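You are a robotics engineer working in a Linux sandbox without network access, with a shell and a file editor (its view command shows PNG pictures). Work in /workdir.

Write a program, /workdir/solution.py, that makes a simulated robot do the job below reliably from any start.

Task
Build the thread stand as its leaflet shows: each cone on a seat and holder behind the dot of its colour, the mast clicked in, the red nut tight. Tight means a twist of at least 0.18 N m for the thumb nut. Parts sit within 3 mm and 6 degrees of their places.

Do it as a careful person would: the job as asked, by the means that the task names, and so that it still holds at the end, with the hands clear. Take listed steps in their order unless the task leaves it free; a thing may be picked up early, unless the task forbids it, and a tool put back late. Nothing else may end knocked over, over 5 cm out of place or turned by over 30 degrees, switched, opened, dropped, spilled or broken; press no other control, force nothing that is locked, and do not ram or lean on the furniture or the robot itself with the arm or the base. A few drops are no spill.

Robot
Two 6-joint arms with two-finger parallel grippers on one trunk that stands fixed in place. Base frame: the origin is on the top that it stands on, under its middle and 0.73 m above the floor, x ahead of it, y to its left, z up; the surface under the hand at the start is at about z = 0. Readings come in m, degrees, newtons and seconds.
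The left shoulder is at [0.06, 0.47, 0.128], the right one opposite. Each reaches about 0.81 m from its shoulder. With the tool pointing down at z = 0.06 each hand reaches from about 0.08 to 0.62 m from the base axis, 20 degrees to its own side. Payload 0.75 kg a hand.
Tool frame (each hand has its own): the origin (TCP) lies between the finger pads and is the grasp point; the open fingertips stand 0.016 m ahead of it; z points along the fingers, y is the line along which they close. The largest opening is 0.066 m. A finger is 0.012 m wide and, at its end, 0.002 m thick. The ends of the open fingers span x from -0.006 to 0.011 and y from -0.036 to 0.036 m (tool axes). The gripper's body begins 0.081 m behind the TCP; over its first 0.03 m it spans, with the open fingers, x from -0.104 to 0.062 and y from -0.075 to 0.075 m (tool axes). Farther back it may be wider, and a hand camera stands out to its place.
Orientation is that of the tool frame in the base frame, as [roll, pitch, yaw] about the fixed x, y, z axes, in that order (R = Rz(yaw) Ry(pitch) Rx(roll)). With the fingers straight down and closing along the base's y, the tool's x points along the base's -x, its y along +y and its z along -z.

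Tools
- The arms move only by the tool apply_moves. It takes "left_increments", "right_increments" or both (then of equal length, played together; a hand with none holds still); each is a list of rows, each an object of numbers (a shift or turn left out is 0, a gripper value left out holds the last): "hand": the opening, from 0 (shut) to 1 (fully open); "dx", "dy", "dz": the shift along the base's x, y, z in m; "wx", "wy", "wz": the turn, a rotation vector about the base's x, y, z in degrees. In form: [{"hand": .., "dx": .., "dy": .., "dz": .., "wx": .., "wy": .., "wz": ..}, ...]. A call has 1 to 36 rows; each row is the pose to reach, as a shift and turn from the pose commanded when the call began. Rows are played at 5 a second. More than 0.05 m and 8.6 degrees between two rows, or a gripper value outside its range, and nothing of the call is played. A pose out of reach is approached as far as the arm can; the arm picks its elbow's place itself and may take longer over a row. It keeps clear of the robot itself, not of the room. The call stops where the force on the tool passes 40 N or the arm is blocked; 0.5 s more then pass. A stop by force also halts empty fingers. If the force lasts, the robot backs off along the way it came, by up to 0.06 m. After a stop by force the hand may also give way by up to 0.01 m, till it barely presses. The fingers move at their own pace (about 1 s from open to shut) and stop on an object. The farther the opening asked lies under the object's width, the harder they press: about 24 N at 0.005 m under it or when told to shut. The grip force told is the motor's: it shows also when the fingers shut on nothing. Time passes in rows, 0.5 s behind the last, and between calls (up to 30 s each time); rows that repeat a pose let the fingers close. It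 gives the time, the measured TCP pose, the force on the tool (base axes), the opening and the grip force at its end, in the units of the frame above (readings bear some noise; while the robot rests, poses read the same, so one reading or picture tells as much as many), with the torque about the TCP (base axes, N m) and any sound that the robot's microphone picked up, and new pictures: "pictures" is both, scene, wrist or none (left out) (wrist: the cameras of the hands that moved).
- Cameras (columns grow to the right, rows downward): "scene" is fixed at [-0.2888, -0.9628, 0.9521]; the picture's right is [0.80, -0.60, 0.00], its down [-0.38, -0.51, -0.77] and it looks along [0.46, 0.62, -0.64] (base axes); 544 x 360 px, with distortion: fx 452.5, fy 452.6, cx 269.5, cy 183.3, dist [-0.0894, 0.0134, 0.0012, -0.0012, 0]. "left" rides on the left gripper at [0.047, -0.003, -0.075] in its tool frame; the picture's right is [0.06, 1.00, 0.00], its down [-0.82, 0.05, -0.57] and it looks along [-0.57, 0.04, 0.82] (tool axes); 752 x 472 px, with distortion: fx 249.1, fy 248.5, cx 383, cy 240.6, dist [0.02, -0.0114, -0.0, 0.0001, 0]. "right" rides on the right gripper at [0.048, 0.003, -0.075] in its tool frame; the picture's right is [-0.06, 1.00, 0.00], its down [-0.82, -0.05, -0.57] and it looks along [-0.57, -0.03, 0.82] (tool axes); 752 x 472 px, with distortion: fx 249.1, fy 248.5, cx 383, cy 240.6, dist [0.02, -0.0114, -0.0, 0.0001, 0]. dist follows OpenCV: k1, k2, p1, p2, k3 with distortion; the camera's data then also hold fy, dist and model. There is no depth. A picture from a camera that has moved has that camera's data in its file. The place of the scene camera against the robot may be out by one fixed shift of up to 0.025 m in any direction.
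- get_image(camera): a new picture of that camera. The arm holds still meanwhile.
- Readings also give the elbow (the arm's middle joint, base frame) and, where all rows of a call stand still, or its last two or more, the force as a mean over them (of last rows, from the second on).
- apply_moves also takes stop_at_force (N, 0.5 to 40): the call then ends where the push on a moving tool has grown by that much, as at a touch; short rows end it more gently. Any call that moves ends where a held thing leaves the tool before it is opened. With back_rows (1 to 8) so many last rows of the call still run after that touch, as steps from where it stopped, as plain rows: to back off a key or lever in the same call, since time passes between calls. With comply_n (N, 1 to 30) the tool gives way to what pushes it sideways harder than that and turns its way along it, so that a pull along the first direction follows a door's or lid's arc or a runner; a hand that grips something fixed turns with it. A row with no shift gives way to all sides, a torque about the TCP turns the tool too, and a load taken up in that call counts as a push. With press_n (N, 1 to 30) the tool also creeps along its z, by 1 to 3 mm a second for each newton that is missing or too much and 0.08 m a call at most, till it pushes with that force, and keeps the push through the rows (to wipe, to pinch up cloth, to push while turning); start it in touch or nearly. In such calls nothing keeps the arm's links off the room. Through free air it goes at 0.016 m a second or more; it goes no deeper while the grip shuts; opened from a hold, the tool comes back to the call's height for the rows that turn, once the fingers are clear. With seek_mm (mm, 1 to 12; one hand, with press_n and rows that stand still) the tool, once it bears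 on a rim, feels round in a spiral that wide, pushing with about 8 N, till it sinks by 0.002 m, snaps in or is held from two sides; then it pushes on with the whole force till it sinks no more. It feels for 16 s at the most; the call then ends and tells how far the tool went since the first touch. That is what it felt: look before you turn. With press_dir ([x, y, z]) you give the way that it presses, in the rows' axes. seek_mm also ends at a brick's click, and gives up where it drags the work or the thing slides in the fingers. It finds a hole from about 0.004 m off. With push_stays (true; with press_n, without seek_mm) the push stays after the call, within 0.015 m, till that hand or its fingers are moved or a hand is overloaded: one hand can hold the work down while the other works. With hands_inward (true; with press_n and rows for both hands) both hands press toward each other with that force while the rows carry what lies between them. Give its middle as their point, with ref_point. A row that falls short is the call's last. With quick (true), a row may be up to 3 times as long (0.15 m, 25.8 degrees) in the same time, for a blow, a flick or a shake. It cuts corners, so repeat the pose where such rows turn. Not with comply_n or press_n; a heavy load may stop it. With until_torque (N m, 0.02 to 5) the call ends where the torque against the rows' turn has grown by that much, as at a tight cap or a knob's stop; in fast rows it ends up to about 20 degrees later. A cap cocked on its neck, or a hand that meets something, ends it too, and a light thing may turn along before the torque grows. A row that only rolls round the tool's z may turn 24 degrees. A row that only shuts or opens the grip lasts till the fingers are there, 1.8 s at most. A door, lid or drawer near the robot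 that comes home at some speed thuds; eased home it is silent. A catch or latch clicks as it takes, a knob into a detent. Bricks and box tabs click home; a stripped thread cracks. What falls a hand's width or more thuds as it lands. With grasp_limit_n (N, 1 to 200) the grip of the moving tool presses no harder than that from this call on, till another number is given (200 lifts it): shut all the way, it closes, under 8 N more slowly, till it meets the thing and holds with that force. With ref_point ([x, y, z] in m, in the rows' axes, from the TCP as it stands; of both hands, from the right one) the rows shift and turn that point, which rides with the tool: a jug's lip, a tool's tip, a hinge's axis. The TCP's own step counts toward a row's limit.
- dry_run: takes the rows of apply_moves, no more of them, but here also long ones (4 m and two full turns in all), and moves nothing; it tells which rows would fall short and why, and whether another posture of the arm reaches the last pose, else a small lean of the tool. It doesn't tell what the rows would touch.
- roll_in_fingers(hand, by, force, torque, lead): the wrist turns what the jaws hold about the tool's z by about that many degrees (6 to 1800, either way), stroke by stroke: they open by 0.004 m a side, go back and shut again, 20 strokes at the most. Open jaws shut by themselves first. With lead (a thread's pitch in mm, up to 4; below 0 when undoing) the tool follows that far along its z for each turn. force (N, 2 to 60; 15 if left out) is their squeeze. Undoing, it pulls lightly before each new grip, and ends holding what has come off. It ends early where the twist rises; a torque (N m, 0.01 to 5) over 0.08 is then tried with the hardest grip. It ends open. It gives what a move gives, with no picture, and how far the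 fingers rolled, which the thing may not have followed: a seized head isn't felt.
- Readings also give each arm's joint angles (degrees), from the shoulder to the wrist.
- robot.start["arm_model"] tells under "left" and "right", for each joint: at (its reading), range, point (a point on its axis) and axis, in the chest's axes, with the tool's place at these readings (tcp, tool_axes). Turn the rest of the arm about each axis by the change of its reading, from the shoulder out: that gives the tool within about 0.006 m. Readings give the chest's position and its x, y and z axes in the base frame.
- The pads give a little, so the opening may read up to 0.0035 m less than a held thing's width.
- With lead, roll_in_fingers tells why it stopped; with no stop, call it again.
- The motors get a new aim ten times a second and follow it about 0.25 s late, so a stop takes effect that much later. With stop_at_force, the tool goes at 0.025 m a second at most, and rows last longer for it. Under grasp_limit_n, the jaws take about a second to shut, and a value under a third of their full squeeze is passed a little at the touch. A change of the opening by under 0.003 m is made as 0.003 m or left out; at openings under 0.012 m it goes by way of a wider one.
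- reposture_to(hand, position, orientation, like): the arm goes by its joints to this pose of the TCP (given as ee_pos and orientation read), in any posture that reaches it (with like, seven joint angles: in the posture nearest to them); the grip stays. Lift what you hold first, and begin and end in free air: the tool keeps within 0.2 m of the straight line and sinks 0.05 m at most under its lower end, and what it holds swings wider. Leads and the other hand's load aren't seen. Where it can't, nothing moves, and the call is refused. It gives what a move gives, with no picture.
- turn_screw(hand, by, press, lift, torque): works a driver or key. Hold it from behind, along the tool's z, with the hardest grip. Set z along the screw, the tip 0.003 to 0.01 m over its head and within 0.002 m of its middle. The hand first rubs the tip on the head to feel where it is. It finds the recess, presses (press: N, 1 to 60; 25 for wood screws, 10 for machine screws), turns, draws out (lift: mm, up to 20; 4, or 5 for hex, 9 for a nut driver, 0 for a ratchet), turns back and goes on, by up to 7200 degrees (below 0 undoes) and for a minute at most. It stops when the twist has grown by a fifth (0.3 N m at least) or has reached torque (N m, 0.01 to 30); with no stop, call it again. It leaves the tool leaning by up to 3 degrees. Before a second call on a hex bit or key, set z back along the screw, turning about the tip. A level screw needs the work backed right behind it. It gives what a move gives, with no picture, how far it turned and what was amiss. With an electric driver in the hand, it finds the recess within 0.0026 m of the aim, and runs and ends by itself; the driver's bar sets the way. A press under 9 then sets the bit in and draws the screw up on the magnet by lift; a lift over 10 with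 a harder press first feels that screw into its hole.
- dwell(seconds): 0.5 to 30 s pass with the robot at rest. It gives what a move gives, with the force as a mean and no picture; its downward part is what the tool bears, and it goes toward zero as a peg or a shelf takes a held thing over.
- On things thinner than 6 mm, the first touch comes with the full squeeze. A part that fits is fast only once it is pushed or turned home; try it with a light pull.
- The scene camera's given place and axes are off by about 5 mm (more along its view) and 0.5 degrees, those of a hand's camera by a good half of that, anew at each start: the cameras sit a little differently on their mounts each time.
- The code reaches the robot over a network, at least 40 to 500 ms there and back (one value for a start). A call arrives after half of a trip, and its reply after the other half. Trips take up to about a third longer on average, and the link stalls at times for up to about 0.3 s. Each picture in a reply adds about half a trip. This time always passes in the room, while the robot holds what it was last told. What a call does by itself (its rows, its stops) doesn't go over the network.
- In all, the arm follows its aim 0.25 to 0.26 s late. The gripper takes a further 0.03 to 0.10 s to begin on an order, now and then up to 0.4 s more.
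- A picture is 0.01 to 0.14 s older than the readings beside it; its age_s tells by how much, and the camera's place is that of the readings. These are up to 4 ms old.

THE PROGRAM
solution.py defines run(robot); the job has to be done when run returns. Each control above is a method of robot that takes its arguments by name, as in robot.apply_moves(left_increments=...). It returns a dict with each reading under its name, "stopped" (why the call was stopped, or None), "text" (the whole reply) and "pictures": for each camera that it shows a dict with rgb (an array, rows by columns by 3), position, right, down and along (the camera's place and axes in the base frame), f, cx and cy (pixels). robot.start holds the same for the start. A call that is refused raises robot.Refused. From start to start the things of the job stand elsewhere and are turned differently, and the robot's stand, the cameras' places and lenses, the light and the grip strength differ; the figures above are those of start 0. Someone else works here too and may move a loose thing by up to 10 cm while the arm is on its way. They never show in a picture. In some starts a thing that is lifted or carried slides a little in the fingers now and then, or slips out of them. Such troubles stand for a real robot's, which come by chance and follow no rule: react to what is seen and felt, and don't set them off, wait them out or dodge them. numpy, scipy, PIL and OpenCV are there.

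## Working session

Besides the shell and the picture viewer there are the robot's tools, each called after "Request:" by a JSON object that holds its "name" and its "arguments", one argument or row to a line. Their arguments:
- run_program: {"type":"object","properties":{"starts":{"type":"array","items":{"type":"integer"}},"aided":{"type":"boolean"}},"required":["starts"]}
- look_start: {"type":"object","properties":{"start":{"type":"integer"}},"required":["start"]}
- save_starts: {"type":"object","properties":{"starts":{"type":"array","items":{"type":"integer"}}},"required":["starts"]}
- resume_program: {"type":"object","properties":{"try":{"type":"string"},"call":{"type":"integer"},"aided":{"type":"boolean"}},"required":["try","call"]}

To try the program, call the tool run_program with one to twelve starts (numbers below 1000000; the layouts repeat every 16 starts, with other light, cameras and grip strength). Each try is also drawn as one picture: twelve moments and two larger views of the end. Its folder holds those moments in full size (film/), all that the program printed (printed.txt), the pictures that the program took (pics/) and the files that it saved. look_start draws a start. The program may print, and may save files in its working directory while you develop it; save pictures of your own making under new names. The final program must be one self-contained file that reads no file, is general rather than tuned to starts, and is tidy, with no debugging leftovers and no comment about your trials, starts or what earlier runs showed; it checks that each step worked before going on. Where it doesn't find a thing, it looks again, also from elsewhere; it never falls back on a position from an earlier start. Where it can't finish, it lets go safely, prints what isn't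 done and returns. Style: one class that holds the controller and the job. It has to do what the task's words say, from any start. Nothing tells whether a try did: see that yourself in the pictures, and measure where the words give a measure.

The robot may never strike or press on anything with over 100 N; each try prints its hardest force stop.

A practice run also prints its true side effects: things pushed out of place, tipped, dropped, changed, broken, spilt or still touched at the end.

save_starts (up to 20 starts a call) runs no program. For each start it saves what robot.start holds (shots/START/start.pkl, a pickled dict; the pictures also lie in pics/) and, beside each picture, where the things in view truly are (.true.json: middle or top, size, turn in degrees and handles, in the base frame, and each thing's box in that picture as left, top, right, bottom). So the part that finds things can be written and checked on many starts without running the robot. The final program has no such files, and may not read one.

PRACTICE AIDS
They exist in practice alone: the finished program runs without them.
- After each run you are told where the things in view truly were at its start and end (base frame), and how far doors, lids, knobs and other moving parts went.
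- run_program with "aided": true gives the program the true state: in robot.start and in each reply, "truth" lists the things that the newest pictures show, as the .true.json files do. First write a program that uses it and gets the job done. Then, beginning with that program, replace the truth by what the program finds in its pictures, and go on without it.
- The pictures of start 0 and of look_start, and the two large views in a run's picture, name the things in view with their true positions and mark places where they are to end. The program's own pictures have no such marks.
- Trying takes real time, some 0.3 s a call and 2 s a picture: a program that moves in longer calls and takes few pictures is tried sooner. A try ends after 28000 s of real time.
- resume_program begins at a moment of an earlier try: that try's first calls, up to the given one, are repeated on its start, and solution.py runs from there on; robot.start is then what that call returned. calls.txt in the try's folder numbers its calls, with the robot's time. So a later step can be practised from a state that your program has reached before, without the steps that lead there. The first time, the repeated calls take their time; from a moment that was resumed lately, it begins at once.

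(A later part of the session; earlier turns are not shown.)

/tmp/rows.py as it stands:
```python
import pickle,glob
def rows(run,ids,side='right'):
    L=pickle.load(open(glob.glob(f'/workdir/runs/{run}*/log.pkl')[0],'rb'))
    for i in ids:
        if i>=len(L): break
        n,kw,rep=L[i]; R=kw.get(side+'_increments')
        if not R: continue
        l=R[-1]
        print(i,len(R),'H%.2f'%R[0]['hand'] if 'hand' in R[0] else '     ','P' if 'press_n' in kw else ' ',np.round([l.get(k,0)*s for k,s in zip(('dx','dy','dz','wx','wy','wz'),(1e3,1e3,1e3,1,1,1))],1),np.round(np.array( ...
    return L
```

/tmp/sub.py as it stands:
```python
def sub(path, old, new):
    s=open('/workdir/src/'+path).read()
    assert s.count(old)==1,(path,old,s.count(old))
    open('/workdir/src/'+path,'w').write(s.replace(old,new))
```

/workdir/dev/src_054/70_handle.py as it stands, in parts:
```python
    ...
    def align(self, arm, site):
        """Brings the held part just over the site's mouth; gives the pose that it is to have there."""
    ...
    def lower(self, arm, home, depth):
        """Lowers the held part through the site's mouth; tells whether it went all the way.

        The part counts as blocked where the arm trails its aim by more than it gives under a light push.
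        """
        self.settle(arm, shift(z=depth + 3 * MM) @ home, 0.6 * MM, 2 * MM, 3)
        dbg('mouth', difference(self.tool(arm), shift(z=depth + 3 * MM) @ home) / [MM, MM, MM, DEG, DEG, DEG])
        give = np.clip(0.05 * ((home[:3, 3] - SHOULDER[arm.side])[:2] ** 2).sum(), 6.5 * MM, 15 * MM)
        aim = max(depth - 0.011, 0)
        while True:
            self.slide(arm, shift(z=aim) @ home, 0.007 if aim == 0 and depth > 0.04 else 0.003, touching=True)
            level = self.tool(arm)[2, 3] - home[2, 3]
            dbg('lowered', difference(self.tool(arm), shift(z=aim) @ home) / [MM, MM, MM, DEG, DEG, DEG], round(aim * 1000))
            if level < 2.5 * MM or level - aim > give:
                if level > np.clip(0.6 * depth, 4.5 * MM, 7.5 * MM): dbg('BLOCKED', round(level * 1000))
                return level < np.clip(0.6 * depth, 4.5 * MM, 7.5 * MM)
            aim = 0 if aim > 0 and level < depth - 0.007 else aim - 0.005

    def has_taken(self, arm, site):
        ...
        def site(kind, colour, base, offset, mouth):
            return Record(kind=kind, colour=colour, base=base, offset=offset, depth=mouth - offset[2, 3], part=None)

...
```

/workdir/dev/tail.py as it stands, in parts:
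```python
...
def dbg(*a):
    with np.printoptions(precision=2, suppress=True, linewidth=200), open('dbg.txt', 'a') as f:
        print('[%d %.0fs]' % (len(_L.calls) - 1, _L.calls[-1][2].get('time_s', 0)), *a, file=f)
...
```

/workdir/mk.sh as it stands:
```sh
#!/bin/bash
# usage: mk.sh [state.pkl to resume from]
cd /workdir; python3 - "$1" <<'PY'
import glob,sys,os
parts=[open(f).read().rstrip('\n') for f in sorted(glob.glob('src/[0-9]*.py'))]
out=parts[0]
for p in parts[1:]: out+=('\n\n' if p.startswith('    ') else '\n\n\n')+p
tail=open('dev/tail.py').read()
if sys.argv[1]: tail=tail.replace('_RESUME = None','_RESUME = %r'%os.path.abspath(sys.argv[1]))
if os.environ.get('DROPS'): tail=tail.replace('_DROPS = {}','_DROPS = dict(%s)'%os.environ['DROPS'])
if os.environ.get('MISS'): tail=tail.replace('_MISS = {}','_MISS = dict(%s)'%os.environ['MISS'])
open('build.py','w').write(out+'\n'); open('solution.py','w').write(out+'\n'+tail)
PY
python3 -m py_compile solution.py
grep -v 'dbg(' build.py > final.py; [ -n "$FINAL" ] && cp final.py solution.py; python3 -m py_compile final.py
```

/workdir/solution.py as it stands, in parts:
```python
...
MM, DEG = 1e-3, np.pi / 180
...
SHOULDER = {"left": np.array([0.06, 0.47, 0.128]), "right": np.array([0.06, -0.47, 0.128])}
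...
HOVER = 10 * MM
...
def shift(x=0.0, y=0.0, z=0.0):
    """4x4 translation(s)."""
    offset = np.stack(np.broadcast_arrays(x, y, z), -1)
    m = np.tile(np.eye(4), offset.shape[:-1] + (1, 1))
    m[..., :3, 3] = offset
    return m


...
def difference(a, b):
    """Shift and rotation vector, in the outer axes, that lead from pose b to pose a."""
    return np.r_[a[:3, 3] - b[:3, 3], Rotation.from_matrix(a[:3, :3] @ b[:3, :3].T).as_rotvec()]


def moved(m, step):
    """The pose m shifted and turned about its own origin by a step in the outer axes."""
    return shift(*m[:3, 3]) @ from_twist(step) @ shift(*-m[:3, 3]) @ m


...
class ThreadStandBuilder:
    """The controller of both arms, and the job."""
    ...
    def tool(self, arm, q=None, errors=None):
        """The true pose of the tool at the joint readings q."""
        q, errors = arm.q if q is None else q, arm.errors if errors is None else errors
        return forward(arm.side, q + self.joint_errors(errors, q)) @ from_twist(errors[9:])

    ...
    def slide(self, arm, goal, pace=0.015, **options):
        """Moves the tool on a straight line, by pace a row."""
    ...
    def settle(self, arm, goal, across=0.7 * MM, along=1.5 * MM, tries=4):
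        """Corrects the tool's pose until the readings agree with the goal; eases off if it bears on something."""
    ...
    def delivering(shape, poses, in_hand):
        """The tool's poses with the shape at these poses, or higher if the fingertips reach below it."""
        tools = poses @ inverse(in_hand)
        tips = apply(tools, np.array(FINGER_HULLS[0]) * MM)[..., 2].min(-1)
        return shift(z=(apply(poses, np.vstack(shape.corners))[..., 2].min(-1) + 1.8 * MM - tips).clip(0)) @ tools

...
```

Request:
{"name": "run_program", "arguments": {
  "starts": [304,305,306,307,308,309,310,311]
}}

```text
start 304: the program ran to its end; ended at 857 s after 395 calls; force stops 0; side effects: none; picture: runs/055_start304/film.png
truly, at the start (base frame, m): cone seat middle [0.259, 0.037, 0.006], turned -109.0 degrees; cone holder middle [0.243, 0.148, 0.021], turned -91.0 degrees; overlock thread cone middle [0.319, -0.448, 0.054], turned -89.0 degrees; cone seat middle [0.32, 0.205, 0.006], turned -65.0 degrees; cone holder middle [0.091, 0.028, 0.021], turned -121.0 degrees; overlock thread cone middle [0.445, -0.495, 0.054], turned 131.0 degrees; cone seat middle [0.321, 0.12, 0.006], turned -88.0 degrees; cone holder middle [0.234, -0.128, 0.021], turned -77.0 degrees; overlock thread cone middle [0.298, -0.365, 0.054], turned -76.0 degrees; cone seat middle [0.451, 0.229, 0.006], turned -130.0 degrees; cone holder middle [0.166, -0.04, 0.021], turned -100.0 degrees; overlock thread cone middle [0.414, -0.408, 0.054], turned -101.0 degrees; thread guide bar middle [0.428, -0.148, 0.006], turned 84.0 degrees; brass collar middle [0.151, -0.152, 0.005], turned 99.0 degrees; square mast middle [0.113, -0.301, 0.111], turned -122.0 degrees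; thumb nut middle [0.255, -0.219, 0.008], turned -46.0 degrees
truly, at the end (base frame, m): cone seat middle [0.36, -0.264, 0.018], turned -108.0 degrees; cone holder middle [0.36, 0.004, 0.044], turned -90.0 degrees; overlock thread cone middle [0.361, 0.005, 0.077], turned -55.0 degrees; cone seat middle [0.36, -0.078, 0.018], turned -34.0 degrees; overlock thread cone middle [0.36, -0.078, 0.077], turned -169.0 degrees; cone seat middle [0.36, -0.182, 0.018], turned -103.0 degrees; cone holder middle [0.36, -0.264, 0.044], turned -106.0 degrees; overlock thread cone middle [0.36, -0.184, 0.077], turned -61.0 degrees; cone seat middle [0.36, 0.004, 0.018], turned -129.0 degrees; cone holder middle [0.36, -0.183, 0.044], turned -116.0 degrees; overlock thread cone middle [0.361, -0.265, 0.077], turned -84.0 degrees; thread guide bar middle [0.36, -0.13, 0.183], turned -90.0 degrees; brass collar middle [0.36, -0.131, 0.194], turned 131.0 degrees; square mast middle [0.36, -0.13, 0.113], turned -90.0 degrees; thumb nut middle [0.36, -0.13, 0.207], turned -81.0 degrees; press ram middle [0.355, 0.399, 0.054], turned -90.0 degrees
Starting the step anew: the holder is not where it was.
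The thread stand is built.

start 305: the program ran to its end; ended at 940 s after 446 calls; force stops 0; side effects: none; picture: runs/055_start305/film.png
truly, at the start (base frame, m): cone seat middle [0.295, 0.189, 0.006], turned -89.0 degrees; cone holder middle [0.144, 0.136, 0.021], turned -90.0 degrees; overlock thread cone middle [0.271, -0.42, 0.054], turned -107.0 degrees; cone seat middle [0.346, 0.277, 0.006], turned -93.0 degrees; cone holder middle [0.145, 0.071, 0.021], turned -90.0 degrees; overlock thread cone middle [0.399, -0.398, 0.054], turned -89.0 degrees; cone seat middle [0.426, 0.155, 0.006], turned -90.0 degrees; cone holder middle [0.254, 0.064, 0.021], turned -87.0 degrees; overlock thread cone middle [0.262, -0.284, 0.054], turned -76.0 degrees; cone seat middle [0.563, 0.199, 0.006], turned -127.0 degrees; cone holder middle [0.226, -0.052, 0.021], turned -102.0 degrees; overlock thread cone middle [0.344, -0.311, 0.054], turned -100.0 degrees; thread guide bar middle [0.322, -0.06, 0.006], turned -90.0 degrees; brass collar middle [0.116, -0.019, 0.005], turned -26.0 degrees; square mast middle [0.135, -0.192, 0.111], turned -109.0 degrees; thumb nut middle [0.258, -0.208, 0.008], turned -50.0 degrees
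truly, at the end (base frame, m): cone seat middle [0.41, -0.131, 0.018], turned -148.0 degrees; cone holder middle [0.41, 0.054, 0.044], turned -60.0 degrees; overlock thread cone middle [0.409, 0.055, 0.077], turned -77.0 degrees; cone seat middle [0.41, 0.054, 0.018], turned -123.0 degrees; overlock thread cone middle [0.41, -0.028, 0.077], turned -58.0 degrees; cone seat middle [0.41, -0.214, 0.018], turned 165.0 degrees; overlock thread cone middle [0.411, -0.132, 0.077], turned -76.0 degrees; cone seat middle [0.41, -0.028, 0.018], turned -173.0 degrees; cone holder middle [0.41, -0.214, 0.044], turned -130.0 degrees; overlock thread cone middle [0.41, -0.214, 0.077], turned -100.0 degrees; thread guide bar middle [0.41, -0.08, 0.183], turned -90.0 degrees; brass collar middle [0.41, -0.079, 0.194], turned -42.0 degrees; square mast middle [0.41, -0.08, 0.113], turned -90.0 degrees; thumb nut middle [0.41, -0.08, 0.207], turned -124.0 degrees; press ram middle [0.405, 0.449, 0.054], turned -90.0 degrees; pivot pin middle [0.405, 0.399, 0.03], turned -90.0 degrees
The thread stand is built.

start 306: the program ran to its end; ended at 865 s after 438 calls; force stops 1, the hardest at 41 N; side effects: none; picture: runs/055_start306/film.png
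truly, at the start (base frame, m): cone seat middle [0.337, 0.098, 0.006], turned -85.0 degrees; cone holder middle [0.289, 0.21, 0.021], turned 75.0 degrees; overlock thread cone middle [0.316, -0.489, 0.054], turned -67.0 degrees; cone seat middle [0.361, 0.208, 0.006], turned -108.0 degrees; cone holder middle [0.14, 0.007, 0.021], turned -59.0 degrees; overlock thread cone middle [0.401, -0.483, 0.054], turned -88.0 degrees; cone seat middle [0.425, 0.092, 0.006], turned -95.0 degrees; cone holder middle [0.201, 0.024, 0.021], turned -94.0 degrees; overlock thread cone middle [0.306, -0.371, 0.054], turned -112.0 degrees; cone seat middle [0.578, 0.19, 0.006], turned -110.0 degrees; cone holder middle [0.217, -0.065, 0.021], turned -122.0 degrees; overlock thread cone middle [0.438, -0.394, 0.054], turned -100.0 degrees; thread guide bar middle [0.306, -0.103, 0.006], turned -90.0 degrees; brass collar middle [0.481, -0.069, 0.005], turned -151.0 degrees; square mast middle [0.149, -0.215, 0.111], turned -101.0 degrees; thumb nut middle [0.252, -0.149, 0.008], turned -84.0 degrees
truly, at the end (base frame, m): cone seat middle [0.41, -0.182, 0.018], turned 73.0 degrees; cone holder middle [0.41, 0.004, 0.044], turned 60.0 degrees; overlock thread cone middle [0.411, 0.004, 0.077], turned -8.0 degrees; cone seat middle [0.41, 0.005, 0.018], turned -137.0 degrees; overlock thread cone middle [0.412, -0.078, 0.077], turned -42.0 degrees; cone seat middle [0.41, -0.264, 0.018], turned -140.0 degrees; overlock thread cone middle [0.411, -0.181, 0.077], turned -97.0 degrees; cone seat middle [0.41, -0.078, 0.018], turned -126.0 degrees; cone holder middle [0.41, -0.264, 0.044], turned -152.0 degrees; overlock thread cone middle [0.409, -0.264, 0.077], turned -84.0 degrees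; thread guide bar middle [0.41, -0.13, 0.183], turned -90.0 degrees; brass collar middle [0.41, -0.13, 0.194], turned 105.0 degrees; square mast middle [0.41, -0.13, 0.113], turned 179.0 degrees; thumb nut middle [0.41, -0.13, 0.207], turned -96.0 degrees; press ram middle [0.405, 0.399, 0.054], turned -90.0 degrees; palm knob middle [0.26, 0.455, 0.013], turned -90.0 degrees
Starting the step anew: the way to the seat's place is barred.
Starting the step anew: the nut is not where it was.
The thread stand is built.

start 307: the program ran to its end; ended at 694 s after 353 calls; force stops 0; side effects: none; picture: runs/055_start307/film.png
truly, at the start (base frame, m): cone seat middle [0.329, -0.142, 0.006], turned -97.0 degrees; cone holder middle [0.265, -0.068, 0.021], turned -107.0 degrees; overlock thread cone middle [0.276, -0.716, 0.054], turned -92.0 degrees; cone seat middle [0.345, -0.026, 0.006], turned -80.0 degrees; cone holder middle [0.202, -0.179, 0.021], turned -84.0 degrees; overlock thread cone middle [0.546, -0.609, 0.054], turned -123.0 degrees; cone seat middle [0.425, -0.146, 0.006], turned -117.0 degrees; cone holder middle [0.292, -0.359, 0.021], turned -92.0 degrees; overlock thread cone middle [0.282, -0.576, 0.054], turned -88.0 degrees; cone seat middle [0.442, -0.058, 0.006], turned -92.0 degrees; cone holder middle [0.232, -0.25, 0.021], turned -179.0 degrees; overlock thread cone middle [0.416, -0.666, 0.054], turned -119.0 degrees; thread guide bar middle [0.104, -0.218, 0.006], turned -72.0 degrees; brass collar middle [0.287, -0.46, 0.005], turned -136.0 degrees; square mast middle [0.188, -0.591, 0.111], turned -69.0 degrees; thumb nut middle [0.238, -0.409, 0.008], turned -87.0 degrees
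truly, at the end (base frame, m): cone seat middle [0.41, -0.432, 0.018], turned -67.0 degrees; overlock thread cone middle [0.411, -0.246, 0.077], turned -3.0 degrees; cone seat middle [0.41, -0.246, 0.018], turned -66.0 degrees; overlock thread cone middle [0.411, -0.329, 0.077], turned -79.0 degrees; cone seat middle [0.41, -0.513, 0.018], turned 137.0 degrees; overlock thread cone middle [0.41, -0.432, 0.077], turned -58.0 degrees; cone seat middle [0.41, -0.327, 0.018], turned -63.0 degrees; overlock thread cone middle [0.41, -0.515, 0.077], turned -60.0 degrees; thread guide bar middle [0.41, -0.38, 0.183], turned -90.0 degrees; brass collar middle [0.41, -0.38, 0.194], turned -76.0 degrees; square mast middle [0.41, -0.38, 0.113], turned 0.0 degrees; thumb nut middle [0.41, -0.38, 0.207], turned -125.0 degrees; mast block middle [0.187, -0.59, 0.02], turned -68.0 degrees; press lever middle [0.325, 0.16, 0.015], turned -90.0 degrees; press ram middle [0.405, 0.149, 0.054], turned -90.0 degrees; pivot pin middle [0.405, 0.099, 0.03], turned -90.0 degrees
The thread stand is built.

start 308: the program ran to its end; ended at 826 s after 423 calls; force stops 0; side effects: none; picture: runs/055_start308/film.png
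truly, at the start (base frame, m): cone seat middle [0.322, 0.152, 0.006], turned -74.0 degrees; cone holder middle [0.105, 0.052, 0.021], turned -62.0 degrees; overlock thread cone middle [0.353, -0.45, 0.054], turned -61.0 degrees; cone seat middle [0.33, 0.25, 0.006], turned -71.0 degrees; cone holder middle [0.165, 0.107, 0.021], turned -101.0 degrees; overlock thread cone middle [0.466, -0.463, 0.054], turned -66.0 degrees; cone seat middle [0.412, 0.155, 0.006], turned -89.0 degrees; cone holder middle [0.189, 0.048, 0.021], turned -99.0 degrees; overlock thread cone middle [0.25, -0.338, 0.054], turned -56.0 degrees; cone seat middle [0.58, 0.214, 0.006], turned -116.0 degrees; cone holder middle [0.287, -0.039, 0.021], turned -121.0 degrees; overlock thread cone middle [0.42, -0.351, 0.054], turned -109.0 degrees; thread guide bar middle [0.164, -0.103, 0.006], turned -3.0 degrees; brass collar middle [0.161, -0.034, 0.005], turned -34.0 degrees; square mast middle [0.16, -0.218, 0.111], turned -96.0 degrees; thumb nut middle [0.296, -0.22, 0.008], turned -96.0 degrees
truly, at the end (base frame, m): cone seat middle [0.411, -0.214, 0.018], turned -141.0 degrees; overlock thread cone middle [0.41, 0.053, 0.077], turned -31.0 degrees; cone seat middle [0.41, 0.054, 0.018], turned -73.0 degrees; cone holder middle [0.41, 0.054, 0.044], turned -71.0 degrees; overlock thread cone middle [0.411, -0.027, 0.077], turned -9.0 degrees; cone seat middle [0.411, -0.131, 0.018], turned -101.0 degrees; overlock thread cone middle [0.409, -0.132, 0.077], turned -41.0 degrees; cone seat middle [0.41, -0.028, 0.018], turned -161.0 degrees; cone holder middle [0.411, -0.214, 0.044], turned -167.0 degrees; overlock thread cone middle [0.409, -0.214, 0.077], turned -95.0 degrees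; thread guide bar middle [0.41, -0.08, 0.183], turned 90.0 degrees; square mast middle [0.41, -0.08, 0.113], turned -90.0 degrees; thumb nut middle [0.41, -0.08, 0.207], turned -119.0 degrees; press ram middle [0.405, 0.449, 0.054], turned -90.0 degrees; pivot pin middle [0.405, 0.399, 0.03], turned -90.0 degrees; palm knob middle [0.26, 0.505, 0.013], turned -90.0 degrees
Starting the step anew: the collar is not where it was.
The thread stand is built.

start 309: the program ran to its end; ended at 792 s after 385 calls; force stops 0; side effects: none; picture: runs/055_start309/film.png
truly, at the start (base frame, m): cone seat middle [0.306, 0.051, 0.006], turned -105.0 degrees; cone holder middle [0.116, 0.01, 0.021], turned -76.0 degrees; overlock thread cone middle [0.292, -0.531, 0.054], turned -95.0 degrees; cone seat middle [0.386, 0.162, 0.006], turned -109.0 degrees; cone holder middle [0.219, 0.037, 0.021], turned -120.0 degrees; overlock thread cone middle [0.525, -0.508, 0.054], turned 167.0 degrees; cone seat middle [0.387, 0.063, 0.006], turned -96.0 degrees; cone holder middle [0.192, -0.055, 0.021], turned -116.0 degrees; overlock thread cone middle [0.295, -0.383, 0.054], turned -113.0 degrees; cone seat middle [0.49, 0.121, 0.006], turned -116.0 degrees; cone holder middle [0.23, -0.126, 0.021], turned -75.0 degrees; overlock thread cone middle [0.38, -0.457, 0.054], turned -88.0 degrees; thread guide bar middle [0.306, -0.149, 0.006], turned -92.0 degrees; brass collar middle [0.068, -0.109, 0.005], turned -135.0 degrees; square mast middle [0.154, -0.343, 0.111], turned -109.0 degrees; thumb nut middle [0.193, -0.254, 0.008], turned -77.0 degrees
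truly, at the end (base frame, m): cone seat middle [0.41, -0.313, 0.018], turned -105.0 degrees; overlock thread cone middle [0.411, -0.045, 0.077], turned -35.0 degrees; cone seat middle [0.41, -0.046, 0.018], turned -138.0 degrees; overlock thread cone middle [0.41, -0.127, 0.077], turned -133.0 degrees; cone seat middle [0.411, -0.231, 0.018], turned -21.0 degrees; cone holder middle [0.41, -0.232, 0.044], turned -131.0 degrees; overlock thread cone middle [0.41, -0.231, 0.077], turned -97.0 degrees; cone seat middle [0.41, -0.127, 0.018], turned -128.0 degrees; cone holder middle [0.41, -0.314, 0.044], turned -105.0 degrees; overlock thread cone middle [0.41, -0.314, 0.077], turned -74.0 degrees; thread guide bar middle [0.41, -0.18, 0.183], turned -91.0 degrees; brass collar middle [0.41, -0.18, 0.194], turned -121.0 degrees; square mast middle [0.41, -0.18, 0.113], turned 180.0 degrees; thumb nut middle [0.41, -0.18, 0.207], turned -133.0 degrees; palm knob middle [0.26, 0.405, 0.013], turned -90.0 degrees; press ram middle [0.405, 0.349, 0.054], turned -90.0 degrees
The thread stand is built.

start 310: the program ran to its end; ended at 833 s after 426 calls; force stops 0; side effects: none; picture: runs/055_start310/film.png
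truly, at the start (base frame, m): cone seat middle [0.31, 0.196, 0.006], turned -86.0 degrees; cone holder middle [0.183, 0.211, 0.021], turned -57.0 degrees; overlock thread cone middle [0.354, -0.448, 0.054], turned -112.0 degrees; cone seat middle [0.365, 0.281, 0.006], turned -107.0 degrees; cone holder middle [0.155, 0.085, 0.021], turned -64.0 degrees; overlock thread cone middle [0.493, -0.458, 0.054], turned -59.0 degrees; cone seat middle [0.387, 0.152, 0.006], turned -84.0 degrees; cone holder middle [0.238, 0.062, 0.021], turned -96.0 degrees; overlock thread cone middle [0.299, -0.355, 0.054], turned -104.0 degrees; cone seat middle [0.584, 0.235, 0.006], turned -103.0 degrees; cone holder middle [0.185, -0.036, 0.021], turned -101.0 degrees; overlock thread cone middle [0.422, -0.336, 0.054], turned -123.0 degrees; thread guide bar middle [0.298, -0.041, 0.006], turned -87.0 degrees; brass collar middle [0.109, -0.069, 0.005], turned -43.0 degrees; square mast middle [0.158, -0.256, 0.111], turned -72.0 degrees; thumb nut middle [0.264, -0.265, 0.008], turned -92.0 degrees
truly, at the end (base frame, m): cone seat middle [0.41, -0.132, 0.018], turned -90.0 degrees; cone holder middle [0.411, 0.054, 0.044], turned -56.0 degrees; overlock thread cone middle [0.411, 0.054, 0.077], turned -81.0 degrees; cone seat middle [0.411, 0.054, 0.018], turned -121.0 degrees; overlock thread cone middle [0.41, -0.027, 0.077], turned -15.0 degrees; cone seat middle [0.41, -0.214, 0.018], turned -143.0 degrees; cone holder middle [0.41, -0.132, 0.044], turned -81.0 degrees; overlock thread cone middle [0.41, -0.132, 0.077], turned -73.0 degrees; cone seat middle [0.41, -0.029, 0.018], turned -133.0 degrees; cone holder middle [0.41, -0.215, 0.044], turned -146.0 degrees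; overlock thread cone middle [0.409, -0.215, 0.077], turned -108.0 degrees; thread guide bar middle [0.41, -0.08, 0.183], turned -90.0 degrees; brass collar middle [0.41, -0.079, 0.194], turned -64.0 degrees; square mast middle [0.41, -0.08, 0.113], turned -90.0 degrees; thumb nut middle [0.41, -0.08, 0.207], turned -101.0 degrees; press ram middle [0.405, 0.449, 0.054], turned -90.0 degrees
Starting the step anew: the seat is not where it was.
The thread stand is built.

start 311: the program ran to its end; ended at 869 s after 408 calls; force stops 0; side effects: none; picture: runs/055_start311/film.png
truly, at the start (base frame, m): cone seat middle [0.315, 0.05, 0.006], turned -89.0 degrees; cone holder middle [0.138, -0.018, 0.021], turned -89.0 degrees; overlock thread cone middle [0.396, -0.537, 0.054], turned -80.0 degrees; cone seat middle [0.37, 0.159, 0.006], turned -53.0 degrees; cone holder middle [0.202, 0.04, 0.021], turned -89.0 degrees; overlock thread cone middle [0.541, -0.533, 0.054], turned -116.0 degrees; cone seat middle [0.466, 0.035, 0.006], turned -102.0 degrees; cone holder middle [0.226, -0.017, 0.021], turned -124.0 degrees; overlock thread cone middle [0.34, -0.393, 0.054], turned -102.0 degrees; cone seat middle [0.56, 0.123, 0.006], turned -80.0 degrees; cone holder middle [0.182, -0.128, 0.021], turned -111.0 degrees; overlock thread cone middle [0.445, -0.42, 0.054], turned -74.0 degrees; thread guide bar middle [0.303, -0.144, 0.006], turned -92.0 degrees; brass collar middle [0.482, -0.356, 0.005], turned -71.0 degrees; square mast middle [0.257, -0.408, 0.111], turned -76.0 degrees; thumb nut middle [0.225, -0.185, 0.008], turned -13.0 degrees
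truly, at the end (base frame, m): cone seat middle [0.41, -0.232, 0.018], turned -74.0 degrees; overlock thread cone middle [0.409, -0.045, 0.077], turned -20.0 degrees; cone seat middle [0.41, -0.046, 0.018], turned -87.0 degrees; cone holder middle [0.41, -0.045, 0.044], turned -121.0 degrees; overlock thread cone middle [0.409, -0.127, 0.077], turned -70.0 degrees; cone seat middle [0.41, -0.314, 0.018], turned -177.0 degrees; cone holder middle [0.41, -0.128, 0.044], turned -123.0 degrees; overlock thread cone middle [0.411, -0.231, 0.077], turned -73.0 degrees; cone seat middle [0.41, -0.128, 0.018], turned -40.0 degrees; overlock thread cone middle [0.411, -0.313, 0.077], turned -59.0 degrees; thread guide bar middle [0.41, -0.18, 0.183], turned -90.0 degrees; square mast middle [0.41, -0.18, 0.113], turned -90.0 degrees; thumb nut middle [0.41, -0.18, 0.207], turned -42.0 degrees; mast block middle [0.255, -0.408, 0.02], turned -76.0 degrees; palm knob middle [0.26, 0.405, 0.013], turned -90.0 degrees; press ram middle [0.405, 0.349, 0.054], turned -90.0 degrees
Starting the step anew: the seat is not where it was.
The thread stand is built.
```

```bash
cd /workdir && grep -B12 -A14 "BLOCKED 63" runs/053_start242/dbg.txt | cut -c1-110; dev/x <<'EOF'
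exec(open('/tmp/rows.py').read())
L=rows('053_start242', range(99,106))
print(L[101][2]['right_joint angles'])
L=rows('054_start252', range(58,65),'left')
print(L[60][2]['left_joint angles'])
EOF
python3 - <<'EOF'
import glob,re,numpy as np
# lowering statistics for seats and holders by lean
rec=[]
for d in sorted(glob.glob('/workdir/runs/0[345][0-9]_start*/dbg.txt')):
    cur=None
    for l in open(d):
        w=l.split()
        if len(w)<3: continue
        if w[2]=='PLAN': cur=dict(run=d.split('/')[-2],kind=w[3],lean=int(w[-3]),to=w[-1],left='left' in l,low=[],blocked=0); rec.append(cur)
        elif cur and w[2]=='lowered': cur['low'].append((int(w[-1]),round(float(l.split('[')[2].split()[2]))))
        elif cur and w[2]=='BLOCKED': cur['blocked']+=1
import collections
c=collections.Counter((r['kind'],r['lean']) for r in rec if r['to']!='table'); b=collections.Counter((r['kind'],r['lean']) for r in rec if r['to']!='table' and r['blocked'])
print({k:f'{b[k]}/{c[k]}' for k in sorted(c) if k[0] in('seat','holder','cone','mast') and -13<k[1]<41})
for r in rec:
    if r['kind']=='seat' and r['lean']==30 and r['to']!='table' and r['run'][:3]>'048': print(r['run'],'L' if r['left'] else 'R',r['low'][:5])
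EOF
```

```text
[91 188s] locate seat 0.88 [-0.06 -0.14 -0.03  0.09 -0.15  0.03]
[94 191s] at grasp [ 0.83 -0.32  0.2   0.05 -0.15 -0.04]
[95 192s] width 52.1
[97 195s] in hand 0.87 47 [-0.08 -0.73  0.24 -0.05  0.21  0.06]
[97 195s] route 1.18s (0.016, 0.0) None
[97 195s] route 1.08s (0.016, 0.0) None
[99 203s] in hand 0.87 47 [-0.01 -0.04  0.05 -0.07  0.13  0.08]
[99 203s] plate [-0.21 -0.84  0.62]
[99 203s] align [ 1.21 -1.57  1.54 -0.39 -0.29  0.03]
[102 206s] mouth [ 0.06 -0.59 -0.27 -0.01 -0.05  0.06]
[103 208s] lowered [ 1.77  1.04  8.    0.36 -0.75  0.03] 57
[104 210s] lowered [ 1.95  0.65 10.93  0.59 -1.11  0.08] 52
[104 210s] BLOCKED 63
[107 214s] wide 0.38 0.82
[107 214s] in hand 0.82 44 [-2.27  0.09 -0.15  0.22  8.69 -0.39]
[107 214s] plate [-0.27 -0.67  1.  ]
[107 214s] align [ 0.97 -0.48 -1.26  1.48 -8.79 -0.3 ]
[109 216s] in hand 0.82 44 [-0.01 -0.01 -0.01 -0.    0.22  0.01]
[109 216s] plate [ 0.3  -0.82  0.8 ]
[109 216s] align [-0.76  0.33 -0.07 -0.22 -0.21  0.04]
[112 220s] mouth [-0.45 -0.06 -0.69 -0.14 -0.04  0.19]
[113 222s] lowered [ 0.13  0.74  1.71 -0.01  0.02  0.04] 57
[114 225s] lowered [-0.18  0.6   1.51  0.06 -0.06 -0.07] 0
[117 228s] plate [ 0.93 -0.68  0.65]
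[117 228s] placed 0.82 [-0.52  0.15  0.09 -0.04 -0.03 -0.01]
[117 228s] PLAN holder [293.44 216.79] left 10 0.28 holder
[120 236s] locate holder 0.82 [-0.94  0.6   4.2  -0.3  -0.27  0.05]
99 1         [0. 0. 0. 0. 0. 0.] [ 414.9 -267.7  109.4] [-175.0, 29.3, -170.8] [10.2, 9.6, -0.5] 0.0521  
100 2         [  0.4  -1.8 -18.7  -1.5   1.2   0.1] [ 414.6 -269.8  104.7] [-174.5, 29.5, -170.4] [0.3, 1.3, 6.6] 0.0521  
101 2         [ 4.8  3.5  4.5  0.5 -0.7 -0.1] [ 415.8 -269.7  103.8] [-174.5, 29.6, -170.4] [-9.9, -6.7, -0.9] 0.0521  
102 2         [-0.9  1.2 -0.  -0.   0.2 -0. ] [ 416.1 -269.6  103.8] [-174.5, 29.6, -170.4] [-9.6, -7.0, -0.9] 0.0521  
103 6         [ -3.   -1.5 -18.2  -0.4   0.4   0.3] [ 417.9 -267.8   98.1] [-174.8, 30.4, -170.5] [-8.0, -2.1, 17.9] 0.0521  
104 6         [ 0.3 -0.5 -5.   0.  -0.  -0. ] [ 418.1 -268.1   96. ] [-175.0, 30.8, -170.5] [-9.0, -2.0, 21.6] 0.0521  
105 3         [ 2.9  2.4 43.6  1.4 -1.8 -0.1] [ 417.3 -268.   109.6] [-174.5, 29.8, -170.4] [1.0, -0.4, -10.1] 0.0521  
[38.4, 1.3, 0.0, 118.7, -29.9, 40.1, 49.9]
58 2         [-0.9  1.2 19.3 -2.4 -1.   0.1] [407.1 -78.4 106. ] [179.0, 29.4, 131.1] [15.0, -26.6, 2.6] 0.054  
59 2         [  1.4   0.8 -34.8   2.8   1.1   0.1] [408.1 -77.6  99.1] [178.5, 29.3, 130.8] [3.3, -5.8, 5.4] 0.054  
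60 2         [ 1.  -1.8  7.8 -0.5 -0.1  0.2] [408.4 -77.  100.3] [178.4, 29.0, 131.0] [-13.7, 23.7, -4.1] 0.054  
61 6         [ -1.2   0.7 -18.2   0.2   0.3  -0.1] [410.1 -79.4  94.5] [178.9, 29.5, 131.2] [2.7, -4.4, 9.0] 0.0539  
62 5         [-2.  -1.8  2.8 -0.5 -0.5 -0.3] [410.4 -79.1  91.4] [178.7, 30.2, 131.2] [8.6, -13.9, 12.5] 0.0537  
63 10         [ -0.6  -0.1 -60.    0.6   0.4  -0.3] [414.3 -85.4  76.2] [179.3, 33.8, 130.9] [-1.5, 4.3, 25.7] 0.0524  
64 8         [ 1.  -1.  83.4 -0.4 -0.2  0.2] [408.5 -77.9 111.7] [178.5, 29.1, 130.7] [-15.1, 24.1, -5.4] 0.0524  
[59.5, 45.3, 0.0, 48.9, -7.9, 57.8, 13.4]
{('cone', -12): '0/13', ('cone', 0): '0/136', ('cone', 10): '0/45', ('cone', 20): '0/19', ('cone', 30): '0/13', ('holder', -12): '0/7', ('holder', 0): '0/152', ('holder', 10): '0/58', ('holder', 20): '0/2', ('holder', 30): '0/3', ('mast', 0): '0/43', ('mast', 10): '1/13', ('seat', 0): '0/66', ('seat', 10): '0/48', ('seat', 20): '0/62', ('seat', 30): '4/53', ('seat', 40): '1/1'}
049_start223 R [(57, 0), (0, 0)]
049_start224 R [(57, -1), (0, 0)]
049_start224 R [(57, 0), (0, 0)]
049_start226 L [(57, 2), (0, 3), (-5, 5)]
049_start226 R [(57, 0), (0, -1)]
049_start228 R [(57, 1), (0, 1)]
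049_start229 R [(57, 0), (0, 1)]
053_start240 R [(57, -1), (0, 0)]
053_start242 L [(57, 6), (52, -1), (0, 0)]
053_start242 R [(57, 0), (0, 1)]
053_start242 R [(57, 8), (52, 11), (57, 2), (0, 2)]
053_start244 R [(57, 0), (0, 0)]
053_start245 R [(57, 0), (0, 0)]
054_start248 L [(57, 3), (0, 9), (-5, 8), (-10, 10)]
054_start248 R [(57, 0), (0, 1)]
054_start249 L [(57, -1), (0, 2)]
054_start249 R [(57, 1), (0, 1)]
054_start250 R [(57, 0), (0, 0)]
054_start251 L [(57, 7), (52, -3), (0, 2)]
054_start252 L [(57, 6), (52, 8), (0, 45), (57, 19), (0, 0)]
054_start252 R [(57, 0), (0, 0)]
054_start253 R [(57, 1), (0, 2)]
054_start254 R [(57, -1), (0, -1)]
054_start255 R [(57, 0), (0, 1)]
```

```bash
cd /workdir && cp solution.py dev/solution_055.py && python3 - <<'EOF'
exec(open('/tmp/sub.py').read())
sub('70_handle.py','''        The part counts as blocked where the arm trails its aim by more than it gives under a light push.
        """''','''        While the arm trails its aim, it goes on in small steps and leans against what the push has bent.
        The part counts as blocked where the arm trails by more than it gives under a light push.
        """''')
sub('70_handle.py','''        aim = max(depth - 0.011, 0)
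        while True:
            self.slide(arm, shift(z=aim) @ home, 0.007 if aim == 0 and depth > 0.04 else 0.003, touching=True)
            level = self.tool(arm)[2, 3] - home[2, 3]
''','''        aim, bend = max(depth - 0.011, 0), np.zeros(6)
        while True:
            pace = 0.007 if aim == 0 and depth > 0.04 else 0.003
            self.slide(arm, moved(shift(z=aim) @ home, -bend), pace, touching=True)
            error = difference(self.tool(arm), home)
            level = error[2]
''')
sub('70_handle.py','''            aim = 0 if aim > 0 and level < depth - 0.007 else aim - 0.005
''','''            if aim > 0 and level < max(aim + 0.004, depth - 0.018):
                aim, bend = 0, np.zeros(6)
            else:
                aim, bend = aim - 0.005, (bend / 2 + error) * [1, 1, 0, 1, 1, 0]
''')
EOF
ls runs/054_start252 | grep state | head -30 | tr '\n' ' '; grep PLAN runs/054_start252/dbg.txt | head -3; grep PLAN runs/053_start242/dbg.txt | head -4
cat > dev/exp_lower.py <<'EOF'
def _old_lower(self, arm, home, depth):
    self.settle(arm, shift(z=depth + 3 * MM) @ home, 0.6 * MM, 2 * MM, 3)
    give = np.clip(0.05 * ((home[:3, 3] - SHOULDER[arm.side])[:2] ** 2).sum(), 6.5 * MM, 15 * MM)
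    aim = max(depth - 0.011, 0)
    while True:
        self.slide(arm, shift(z=aim) @ home, 0.007 if aim == 0 and depth > 0.04 else 0.003, touching=True)
        level = self.tool(arm)[2, 3] - home[2, 3]
        dbg('lowered', difference(self.tool(arm), shift(z=aim) @ home) / [MM, MM, MM, DEG, DEG, DEG], round(aim * 1000))
        if level < 2.5 * MM or level - aim > give:
            return level < np.clip(0.6 * depth, 4.5 * MM, 7.5 * MM)
        if aim > 0 and level < depth - 0.007 and level - aim > 0.007: dbg('would ram'); return False
        aim = 0 if aim > 0 and level < depth - 0.007 else aim - 0.005
def _exp(self, arm, site):
    part = arm.held.part; short = {"mast": 2 * MM}.get(site.kind, 0); res = []
    for ahead in _OFFS:
        for name, f in (('new', _lower), ('old', _old_lower)):
            home = self.delivering(part.shape, shift(z=short) @ self.align(arm, site), arm.held.pose)
            x, y = home[:2, 1]; home = shift(ahead * MM * y, -ahead * MM * x) @ home
            dbg('TRIAL', name, ahead, 'heading', round(float(home[:2, 2] @ (y, -x)), 2))
            ok = f(self, arm, home, site.depth - short); res.append((name, ahead, bool(ok)))
            self.slide(arm, shift(z=site.depth - short + HOVER) @ home, 0.008)
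    print(*res); raise KeyError
ThreadStandBuilder.insert = _exp
EOF
```

```text
state_108.pkl state_129.pkl state_148.pkl state_169.pkl state_192.pkl state_211.pkl state_231.pkl state_248.pkl state_267.pkl state_28.pkl state_286.pkl state_305.pkl state_322.pkl state_344.pkl state_364.pkl state_386.pkl state_47.pkl state_88.pkl [28 63s] PLAN seat [462.84 223.6 ] left 10 3.88 seat
[47 103s] PLAN seat [358.42 204.6 ] left 30 4.97 seat
[88 175s] PLAN seat [247.36  67.37] right 10 3.7 seat
[28 64s] PLAN seat [365.85 213.76] left 10 3.52 seat
[47 100s] PLAN seat [583.48 198.88] left 30 5.31 seat
[67 136s] PLAN seat [341.02 103.75] right 30 4.95 seat
[87 175s] PLAN seat [429.94  98.91] right 30 8.33 seat
```

```bash
cd /workdir && ./mk.sh runs/054_start252/state_47.pkl && echo "_OFFS = (0, 1.2, -1.2, 1.8, -1.8, 0.6, -0.6, 2.4)" >> solution.py && cat dev/exp_lower.py >> solution.py && cat > dev/trials.py <<'EOF'
import sys,glob
for l in open(glob.glob(f'/workdir/runs/{sys.argv[1]}*/dbg.txt')[0]):
    w=l.split()
    if len(w)<3: continue
    if w[2]=='TRIAL': print('\n'+' '.join(w[3:]),end=': ')
    elif w[2]=='lowered': v=[float(x) for x in l.split('[')[2].split(']')[0].split()]; print(f"({w[-1]}: {v[2]:.0f} xy {v[0]:.1f},{v[1]:.1f} r {v[3]:.1f},{v[4]:.1f})",end=' ')
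    elif w[2] in('would','BLOCKED','STOP','SETBACK'): print(w[2],end=' ')
print()
EOF
```

```text
(no output)
```

Request:
{"name": "resume_program", "arguments": {
  "try": "054_start252",
  "call": 47
}}

```text
start 252: the program ran to its end; ended at 309 s after 112 calls; force stops 0; side effects: none; picture: runs/056_start252/film.png
truly, at the start (base frame, m): cone seat middle [0.335, 0.091, 0.006], turned -82.0 degrees; cone holder middle [0.173, 0.131, 0.021], turned 112.0 degrees; overlock thread cone middle [0.343, -0.494, 0.054], turned -94.0 degrees; cone seat middle [0.363, 0.204, 0.006], turned -87.0 degrees; cone holder middle [0.302, -0.004, 0.021], turned -121.0 degrees; overlock thread cone middle [0.573, -0.433, 0.054], turned -93.0 degrees; cone seat middle [0.411, 0.097, 0.006], turned -85.0 degrees; cone holder middle [0.288, -0.084, 0.021], turned -89.0 degrees; overlock thread cone middle [0.376, -0.361, 0.054], turned -88.0 degrees; cone seat middle [0.464, 0.226, 0.006], turned 26.0 degrees; cone holder middle [0.242, -0.02, 0.021], turned -89.0 degrees; overlock thread cone middle [0.471, -0.397, 0.054], turned -96.0 degrees; thread guide bar middle [0.148, -0.088, 0.006], turned 73.0 degrees; brass collar middle [0.481, -0.193, 0.005], turned 79.0 degrees; square mast middle [0.245, -0.326, 0.111], turned -114.0 degrees; thumb nut middle [0.303, -0.187, 0.008], turned 7.0 degrees
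truly, at the end (base frame, m): cone seat middle [0.335, 0.091, 0.006], turned -82.0 degrees; cone holder middle [0.173, 0.131, 0.021], turned 112.0 degrees; overlock thread cone middle [0.343, -0.494, 0.054], turned -94.0 degrees; cone seat middle [0.255, -0.232, 0.006], turned -123.0 degrees; cone holder middle [0.302, -0.004, 0.021], turned -121.0 degrees; overlock thread cone middle [0.573, -0.433, 0.054], turned -93.0 degrees; cone seat middle [0.411, 0.097, 0.006], turned -85.0 degrees; cone holder middle [0.288, -0.084, 0.021], turned -89.0 degrees; overlock thread cone middle [0.376, -0.361, 0.054], turned -88.0 degrees; cone seat middle [0.41, 0.005, 0.018], turned 24.0 degrees; cone holder middle [0.242, -0.02, 0.021], turned -89.0 degrees; overlock thread cone middle [0.471, -0.397, 0.054], turned -96.0 degrees; thread guide bar middle [0.151, -0.088, 0.011], turned 71.0 degrees; brass collar middle [0.481, -0.193, 0.005], turned 79.0 degrees; square mast middle [0.245, -0.326, 0.111], turned -114.0 degrees; thumb nut middle [0.303, -0.187, 0.008], turned 7.0 degrees
Starting the step anew: the way to the seat's place is barred.
Starting the step anew: the way to the seat's place is barred.
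Starting the step anew: the way to the seat's place is barred.
Not finished: there is no room to put the seat down. Not in place: seat, seat, seat, holder, holder, holder, holder, yellow cone, green cone, purple cone, pink cone, mast, bar, collar, nut.
While clearing the left hand: there is no room to put the seat down.
real 206 cpu 10
```

```bash
cd /workdir && python3 dev/trials.py 056
```

```text
new 0 heading 0.5: (57: 0 xy -0.3,0.0 r -0.3,0.1) (0: 2 xy 0.1,0.2 r -0.0,0.2) 
old 0 heading 0.5: (57: -3 xy -0.1,0.6 r 0.3,0.0) (0: 0 xy 0.5,0.4 r -0.0,0.0) 
new 1.2 heading 0.5: (57: -3 xy -0.9,1.8 r 0.2,0.2) (0: 0 xy -0.1,1.6 r 0.2,0.2) 
old 1.2 heading 0.49: (57: 1 xy -0.2,0.9 r -0.0,-0.0) (0: 3 xy -0.0,1.0 r 0.0,0.1) (-5: 5 xy 0.1,0.9 r -0.1,-0.0) 
new -1.2 heading 0.49: (57: 8 xy 0.5,-1.9 r -0.4,-0.3) (52: 7 xy -0.1,0.4 r -0.3,-0.2) (47: 3 xy 0.7,0.3 r -0.1,0.3) (0: 5 xy 0.4,0.4 r -0.6,-0.1) (-5: 5 xy 1.2,-0.6 r 0.0,0.1) 
old -1.2 heading 0.49: (57: -6 xy 0.1,-0.1 r 0.4,0.6) (0: -0 xy 1.4,-1.2 r 0.1,0.2) 
new 1.8 heading 0.49: (57: 9 xy -0.2,0.2 r -0.6,-0.2) (52: 9 xy 0.8,0.3 r 0.0,-0.1) (47: 11 xy 0.9,-0.1 r -0.3,-0.3) (42: 15 xy 0.8,0.1 r -0.6,-0.4) BLOCKED 
old 1.8 heading 0.76: (57: 9 xy 0.3,-0.1 r -0.5,-0.1) (52: 13 xy 0.9,-0.5 r -1.0,-0.5) (47: 16 xy 1.6,-1.6 r -1.4,-0.6) SETBACK 
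new 0 heading 0.88: (0: 6 xy -0.2,-1.1 r -1.0,-0.1) (-5: 11 xy -0.1,-0.5 r -0.4,0.1) (-10: 8 xy 3.8,0.0 r 0.2,-0.3) SETBACK 
new 0 heading 0.94: (0: 4 xy 0.5,-0.7 r -0.5,-0.0) (-5: 9 xy -0.3,-1.1 r -0.2,-0.4) (-10: 15 xy -0.4,-1.5 r -0.3,-0.6) (-15: 20 xy -0.5,-2.2 r -0.5,-0.6) BLOCKED SETBACK 
```

```bash
cd /workdir && tail -32 runs/056_start252/dbg.txt | cut -c1-100 | grep -v "plate\|wide" | tail -22; ./mk.sh runs/054_start250/state_272.pkl && echo "_OFFS = (0, 1, -1, 0, 0.5, -0.5, 1.5, -1.5)" >> solution.py && cat dev/exp_lower.py >> solution.py
```

```text
[89 264s] lowered [-0.15 -0.5  10.63 -0.37  0.07  0.07] -5
[90 267s] lowered [ 3.79  0.01  8.    0.16 -0.32  0.23] -10
[91 268s] SETBACK the way to the seat's place is barred
[93 272s] in hand 0.62 47 [ 1.05 -0.89  1.22 -0.07  0.84  0.18]
[93 272s] align [ 1.37 -0.83  8.61 -1.28 -0.49 -0.03]
[95 275s] in hand 0.73 37 [ 1.61  1.32  2.71  0.59  7.02 -2.31]
[95 275s] align [-0.83 -1.28 -3.17 -3.59 -6.4  -0.16]
[97 278s] in hand 0.65 40 [ 1.07 -0.04 -0.04  0.26  0.66 -1.25]
[97 278s] align [-0.03  0.46  5.98 -0.02 -1.54 -0.03]
[99 280s] in hand 0.57 28 [-0.53  0.62  1.1   0.34  0.04 -1.9 ]
[99 280s] align [-0.98  0.05 -3.27  1.58 -1.43  0.02]
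[100 282s] TRIAL new 0 heading 0.94
[103 285s] mouth [-0.15 -3.03  1.04 -0.02 -0.1  -0.14]
[104 287s] lowered [ 0.52 -0.65  4.28 -0.46 -0.02  0.34] 0
[105 289s] lowered [-0.27 -1.14  9.2  -0.18 -0.43 -0.15] -5
[106 291s] lowered [-0.44 -1.54 14.69 -0.33 -0.6  -0.26] -10
[107 293s] lowered [-0.53 -2.24 20.21 -0.45 -0.57 -0.54] -15
[107 293s] BLOCKED 5
[108 294s] SETBACK the way to the seat's place is barred
[108 294s] UNFINISHED there is no room to put the seat down
[111 301s] route 1.32s (0.016, 0.0) None
[111 301s] route 1.28s (0.016, 0.0) None
```

Request:
{"name": "resume_program", "arguments": {
  "try": "054_start250",
  "call": 272
}}

```text
start 250: the program ran to its end; ended at 805 s after 144 calls; force stops 0; side effects: ts mast is still touched; picture: runs/057_start250/film.png
truly, at the start (base frame, m): cone seat middle [0.355, 0.149, 0.006], turned -91.0 degrees; cone holder middle [0.168, 0.082, 0.021], turned -122.0 degrees; overlock thread cone middle [0.362, -0.432, 0.054], turned -82.0 degrees; cone seat middle [0.314, 0.223, 0.006], turned -92.0 degrees; cone holder middle [0.265, 0.14, 0.021], turned -94.0 degrees; overlock thread cone middle [0.526, -0.439, 0.054], turned -128.0 degrees; cone seat middle [0.44, 0.159, 0.006], turned -95.0 degrees; cone holder middle [0.175, -0.01, 0.021], turned -100.0 degrees; overlock thread cone middle [0.369, -0.348, 0.054], turned -80.0 degrees; cone seat middle [0.469, 0.26, 0.006], turned -84.0 degrees; cone holder middle [0.243, -0.081, 0.021], turned -111.0 degrees; overlock thread cone middle [0.447, -0.32, 0.054], turned -88.0 degrees; thread guide bar middle [0.299, -0.045, 0.006], turned -88.0 degrees; brass collar middle [0.076, -0.139, 0.005], turned -39.0 degrees; square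 mast middle [0.268, -0.333, 0.111], turned -73.0 degrees; thumb nut middle [0.295, -0.251, 0.008], turned 117.0 degrees
truly, at the end (base frame, m): cone seat middle [0.41, -0.214, 0.018], turned -147.0 degrees; overlock thread cone middle [0.41, 0.055, 0.077], turned -51.0 degrees; cone seat middle [0.41, -0.028, 0.018], turned -61.0 degrees; cone holder middle [0.41, 0.054, 0.044], turned -93.0 degrees; overlock thread cone middle [0.411, -0.026, 0.077], turned -84.0 degrees; cone seat middle [0.41, -0.132, 0.018], turned -124.0 degrees; cone holder middle [0.41, -0.131, 0.044], turned -114.0 degrees; overlock thread cone middle [0.41, -0.13, 0.077], turned -35.0 degrees; cone seat middle [0.41, 0.055, 0.018], turned -113.0 degrees; cone holder middle [0.41, -0.214, 0.044], turned -112.0 degrees; overlock thread cone middle [0.408, -0.214, 0.077], turned -68.0 degrees; thread guide bar middle [0.299, -0.045, 0.006], turned -88.0 degrees; brass collar middle [0.076, -0.139, 0.005], turned -39.0 degrees; square mast middle [0.409, -0.08, 0.148], turned 0.0 degrees; thumb nut middle [0.295, -0.251, 0.008], turned 117.0 degrees; thread stand leaflet middle [0.588, -0.084, 0.133], turned -90.0 degrees
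('new', 0, True) ('old', 0, True) ('new', 1, True) ('old', 1, True) ('new', -1, True) ('old', -1, True) ('new', 0, True) ('old', 0, True) ('new', 0.5, True) ('old', 0.5, True) ('new', -0.5, True) ('old', -0.5, True) ('new', 1.5, True) ('old', 1.5, True) ('new', -1.5, True) ('old', -1.5, True)
EXC
real 199 cpu 7
```

```bash
cd /workdir && python3 dev/trials.py 057 | sed 's/ xy [^r]*r/ r/g'; grep -m3 "in hand\|wide" runs/057*/dbg.txt
```

```text
new 0 heading 0.17: (16: 3 r 0.2,-0.1) (0: -1 r 0.0,0.1) 
old 0 heading 0.16: (16: 8 r 0.6,-0.5) (11: -1 r 0.1,-0.0) (0: 2 r 0.3,-0.2) 
new 1 heading 0.16: (16: 9 r 0.6,-0.4) (11: 1 r -0.4,0.4) (0: 2 r -0.1,0.2) 
old 1 heading 0.17: (16: 2 r 0.2,-0.1) (0: 5 r 0.3,-0.2) (-5: 3 r 0.5,-0.3) 
new -1 heading 0.19: (16: 7 r 0.4,-0.2) (11: 2 r -0.2,0.1) (0: 3 r -0.1,-0.1) (-5: 4 r 0.3,0.0) 
old -1 heading 0.18: (16: 8 r 0.2,-0.3) (11: -1 r -0.2,0.2) (0: 0 r -0.2,0.1) 
new 0 heading 0.16: (16: 8 r 0.4,-0.5) (11: -2 r -0.6,0.7) (0: 2 r 0.1,0.1) 
old 0 heading 0.15: (16: 5 r 0.4,-0.1) (11: -2 r -0.1,0.4) (0: 2 r 0.2,0.2) 
new 0.5 heading 0.14: (16: 1 r 0.1,-0.1) (0: 3 r 0.3,-0.2) (-5: 3 r 0.2,-0.1) 
old 0.5 heading 0.14: (16: 8 r 0.9,-0.7) (11: 0 r 0.3,-0.2) (0: 2 r 0.2,-0.1) 
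new -0.5 heading 0.16: (16: 9 r 0.8,-0.5) (11: -3 r -0.5,0.3) (0: -0 r 0.0,-0.2) 
old -0.5 heading 0.15: (16: 2 r 0.1,-0.4) (0: 2 r 0.2,-0.4) 
new 1.5 heading 0.16: (16: 9 r 0.5,-0.6) (11: -3 r -0.5,0.8) (0: 1 r -0.1,0.1) 
old 1.5 heading 0.16: (16: 9 r 0.6,-1.0) (11: -1 r 0.2,-0.3) (0: -2 r 0.3,-0.3) 
new -1.5 heading 0.18: (16: 8 r 0.5,-0.1) (11: -0 r -0.2,0.2) (0: 0 r 0.2,-0.0) 
old -1.5 heading 0.16: (16: 0 r -0.1,0.0) (0: -1 r -0.2,0.2) 
[8 580s] in hand 0.77 114 [-0.27 -0.68  0.5  -0.08  0.34  0.  ]
[10 588s] in hand 0.77 113 [0.03 0.01 0.05 0.07 0.04 0.06]
[12 590s] in hand 0.78 115 [-0.05 -0.02  0.01  0.09 -0.    0.14]
```

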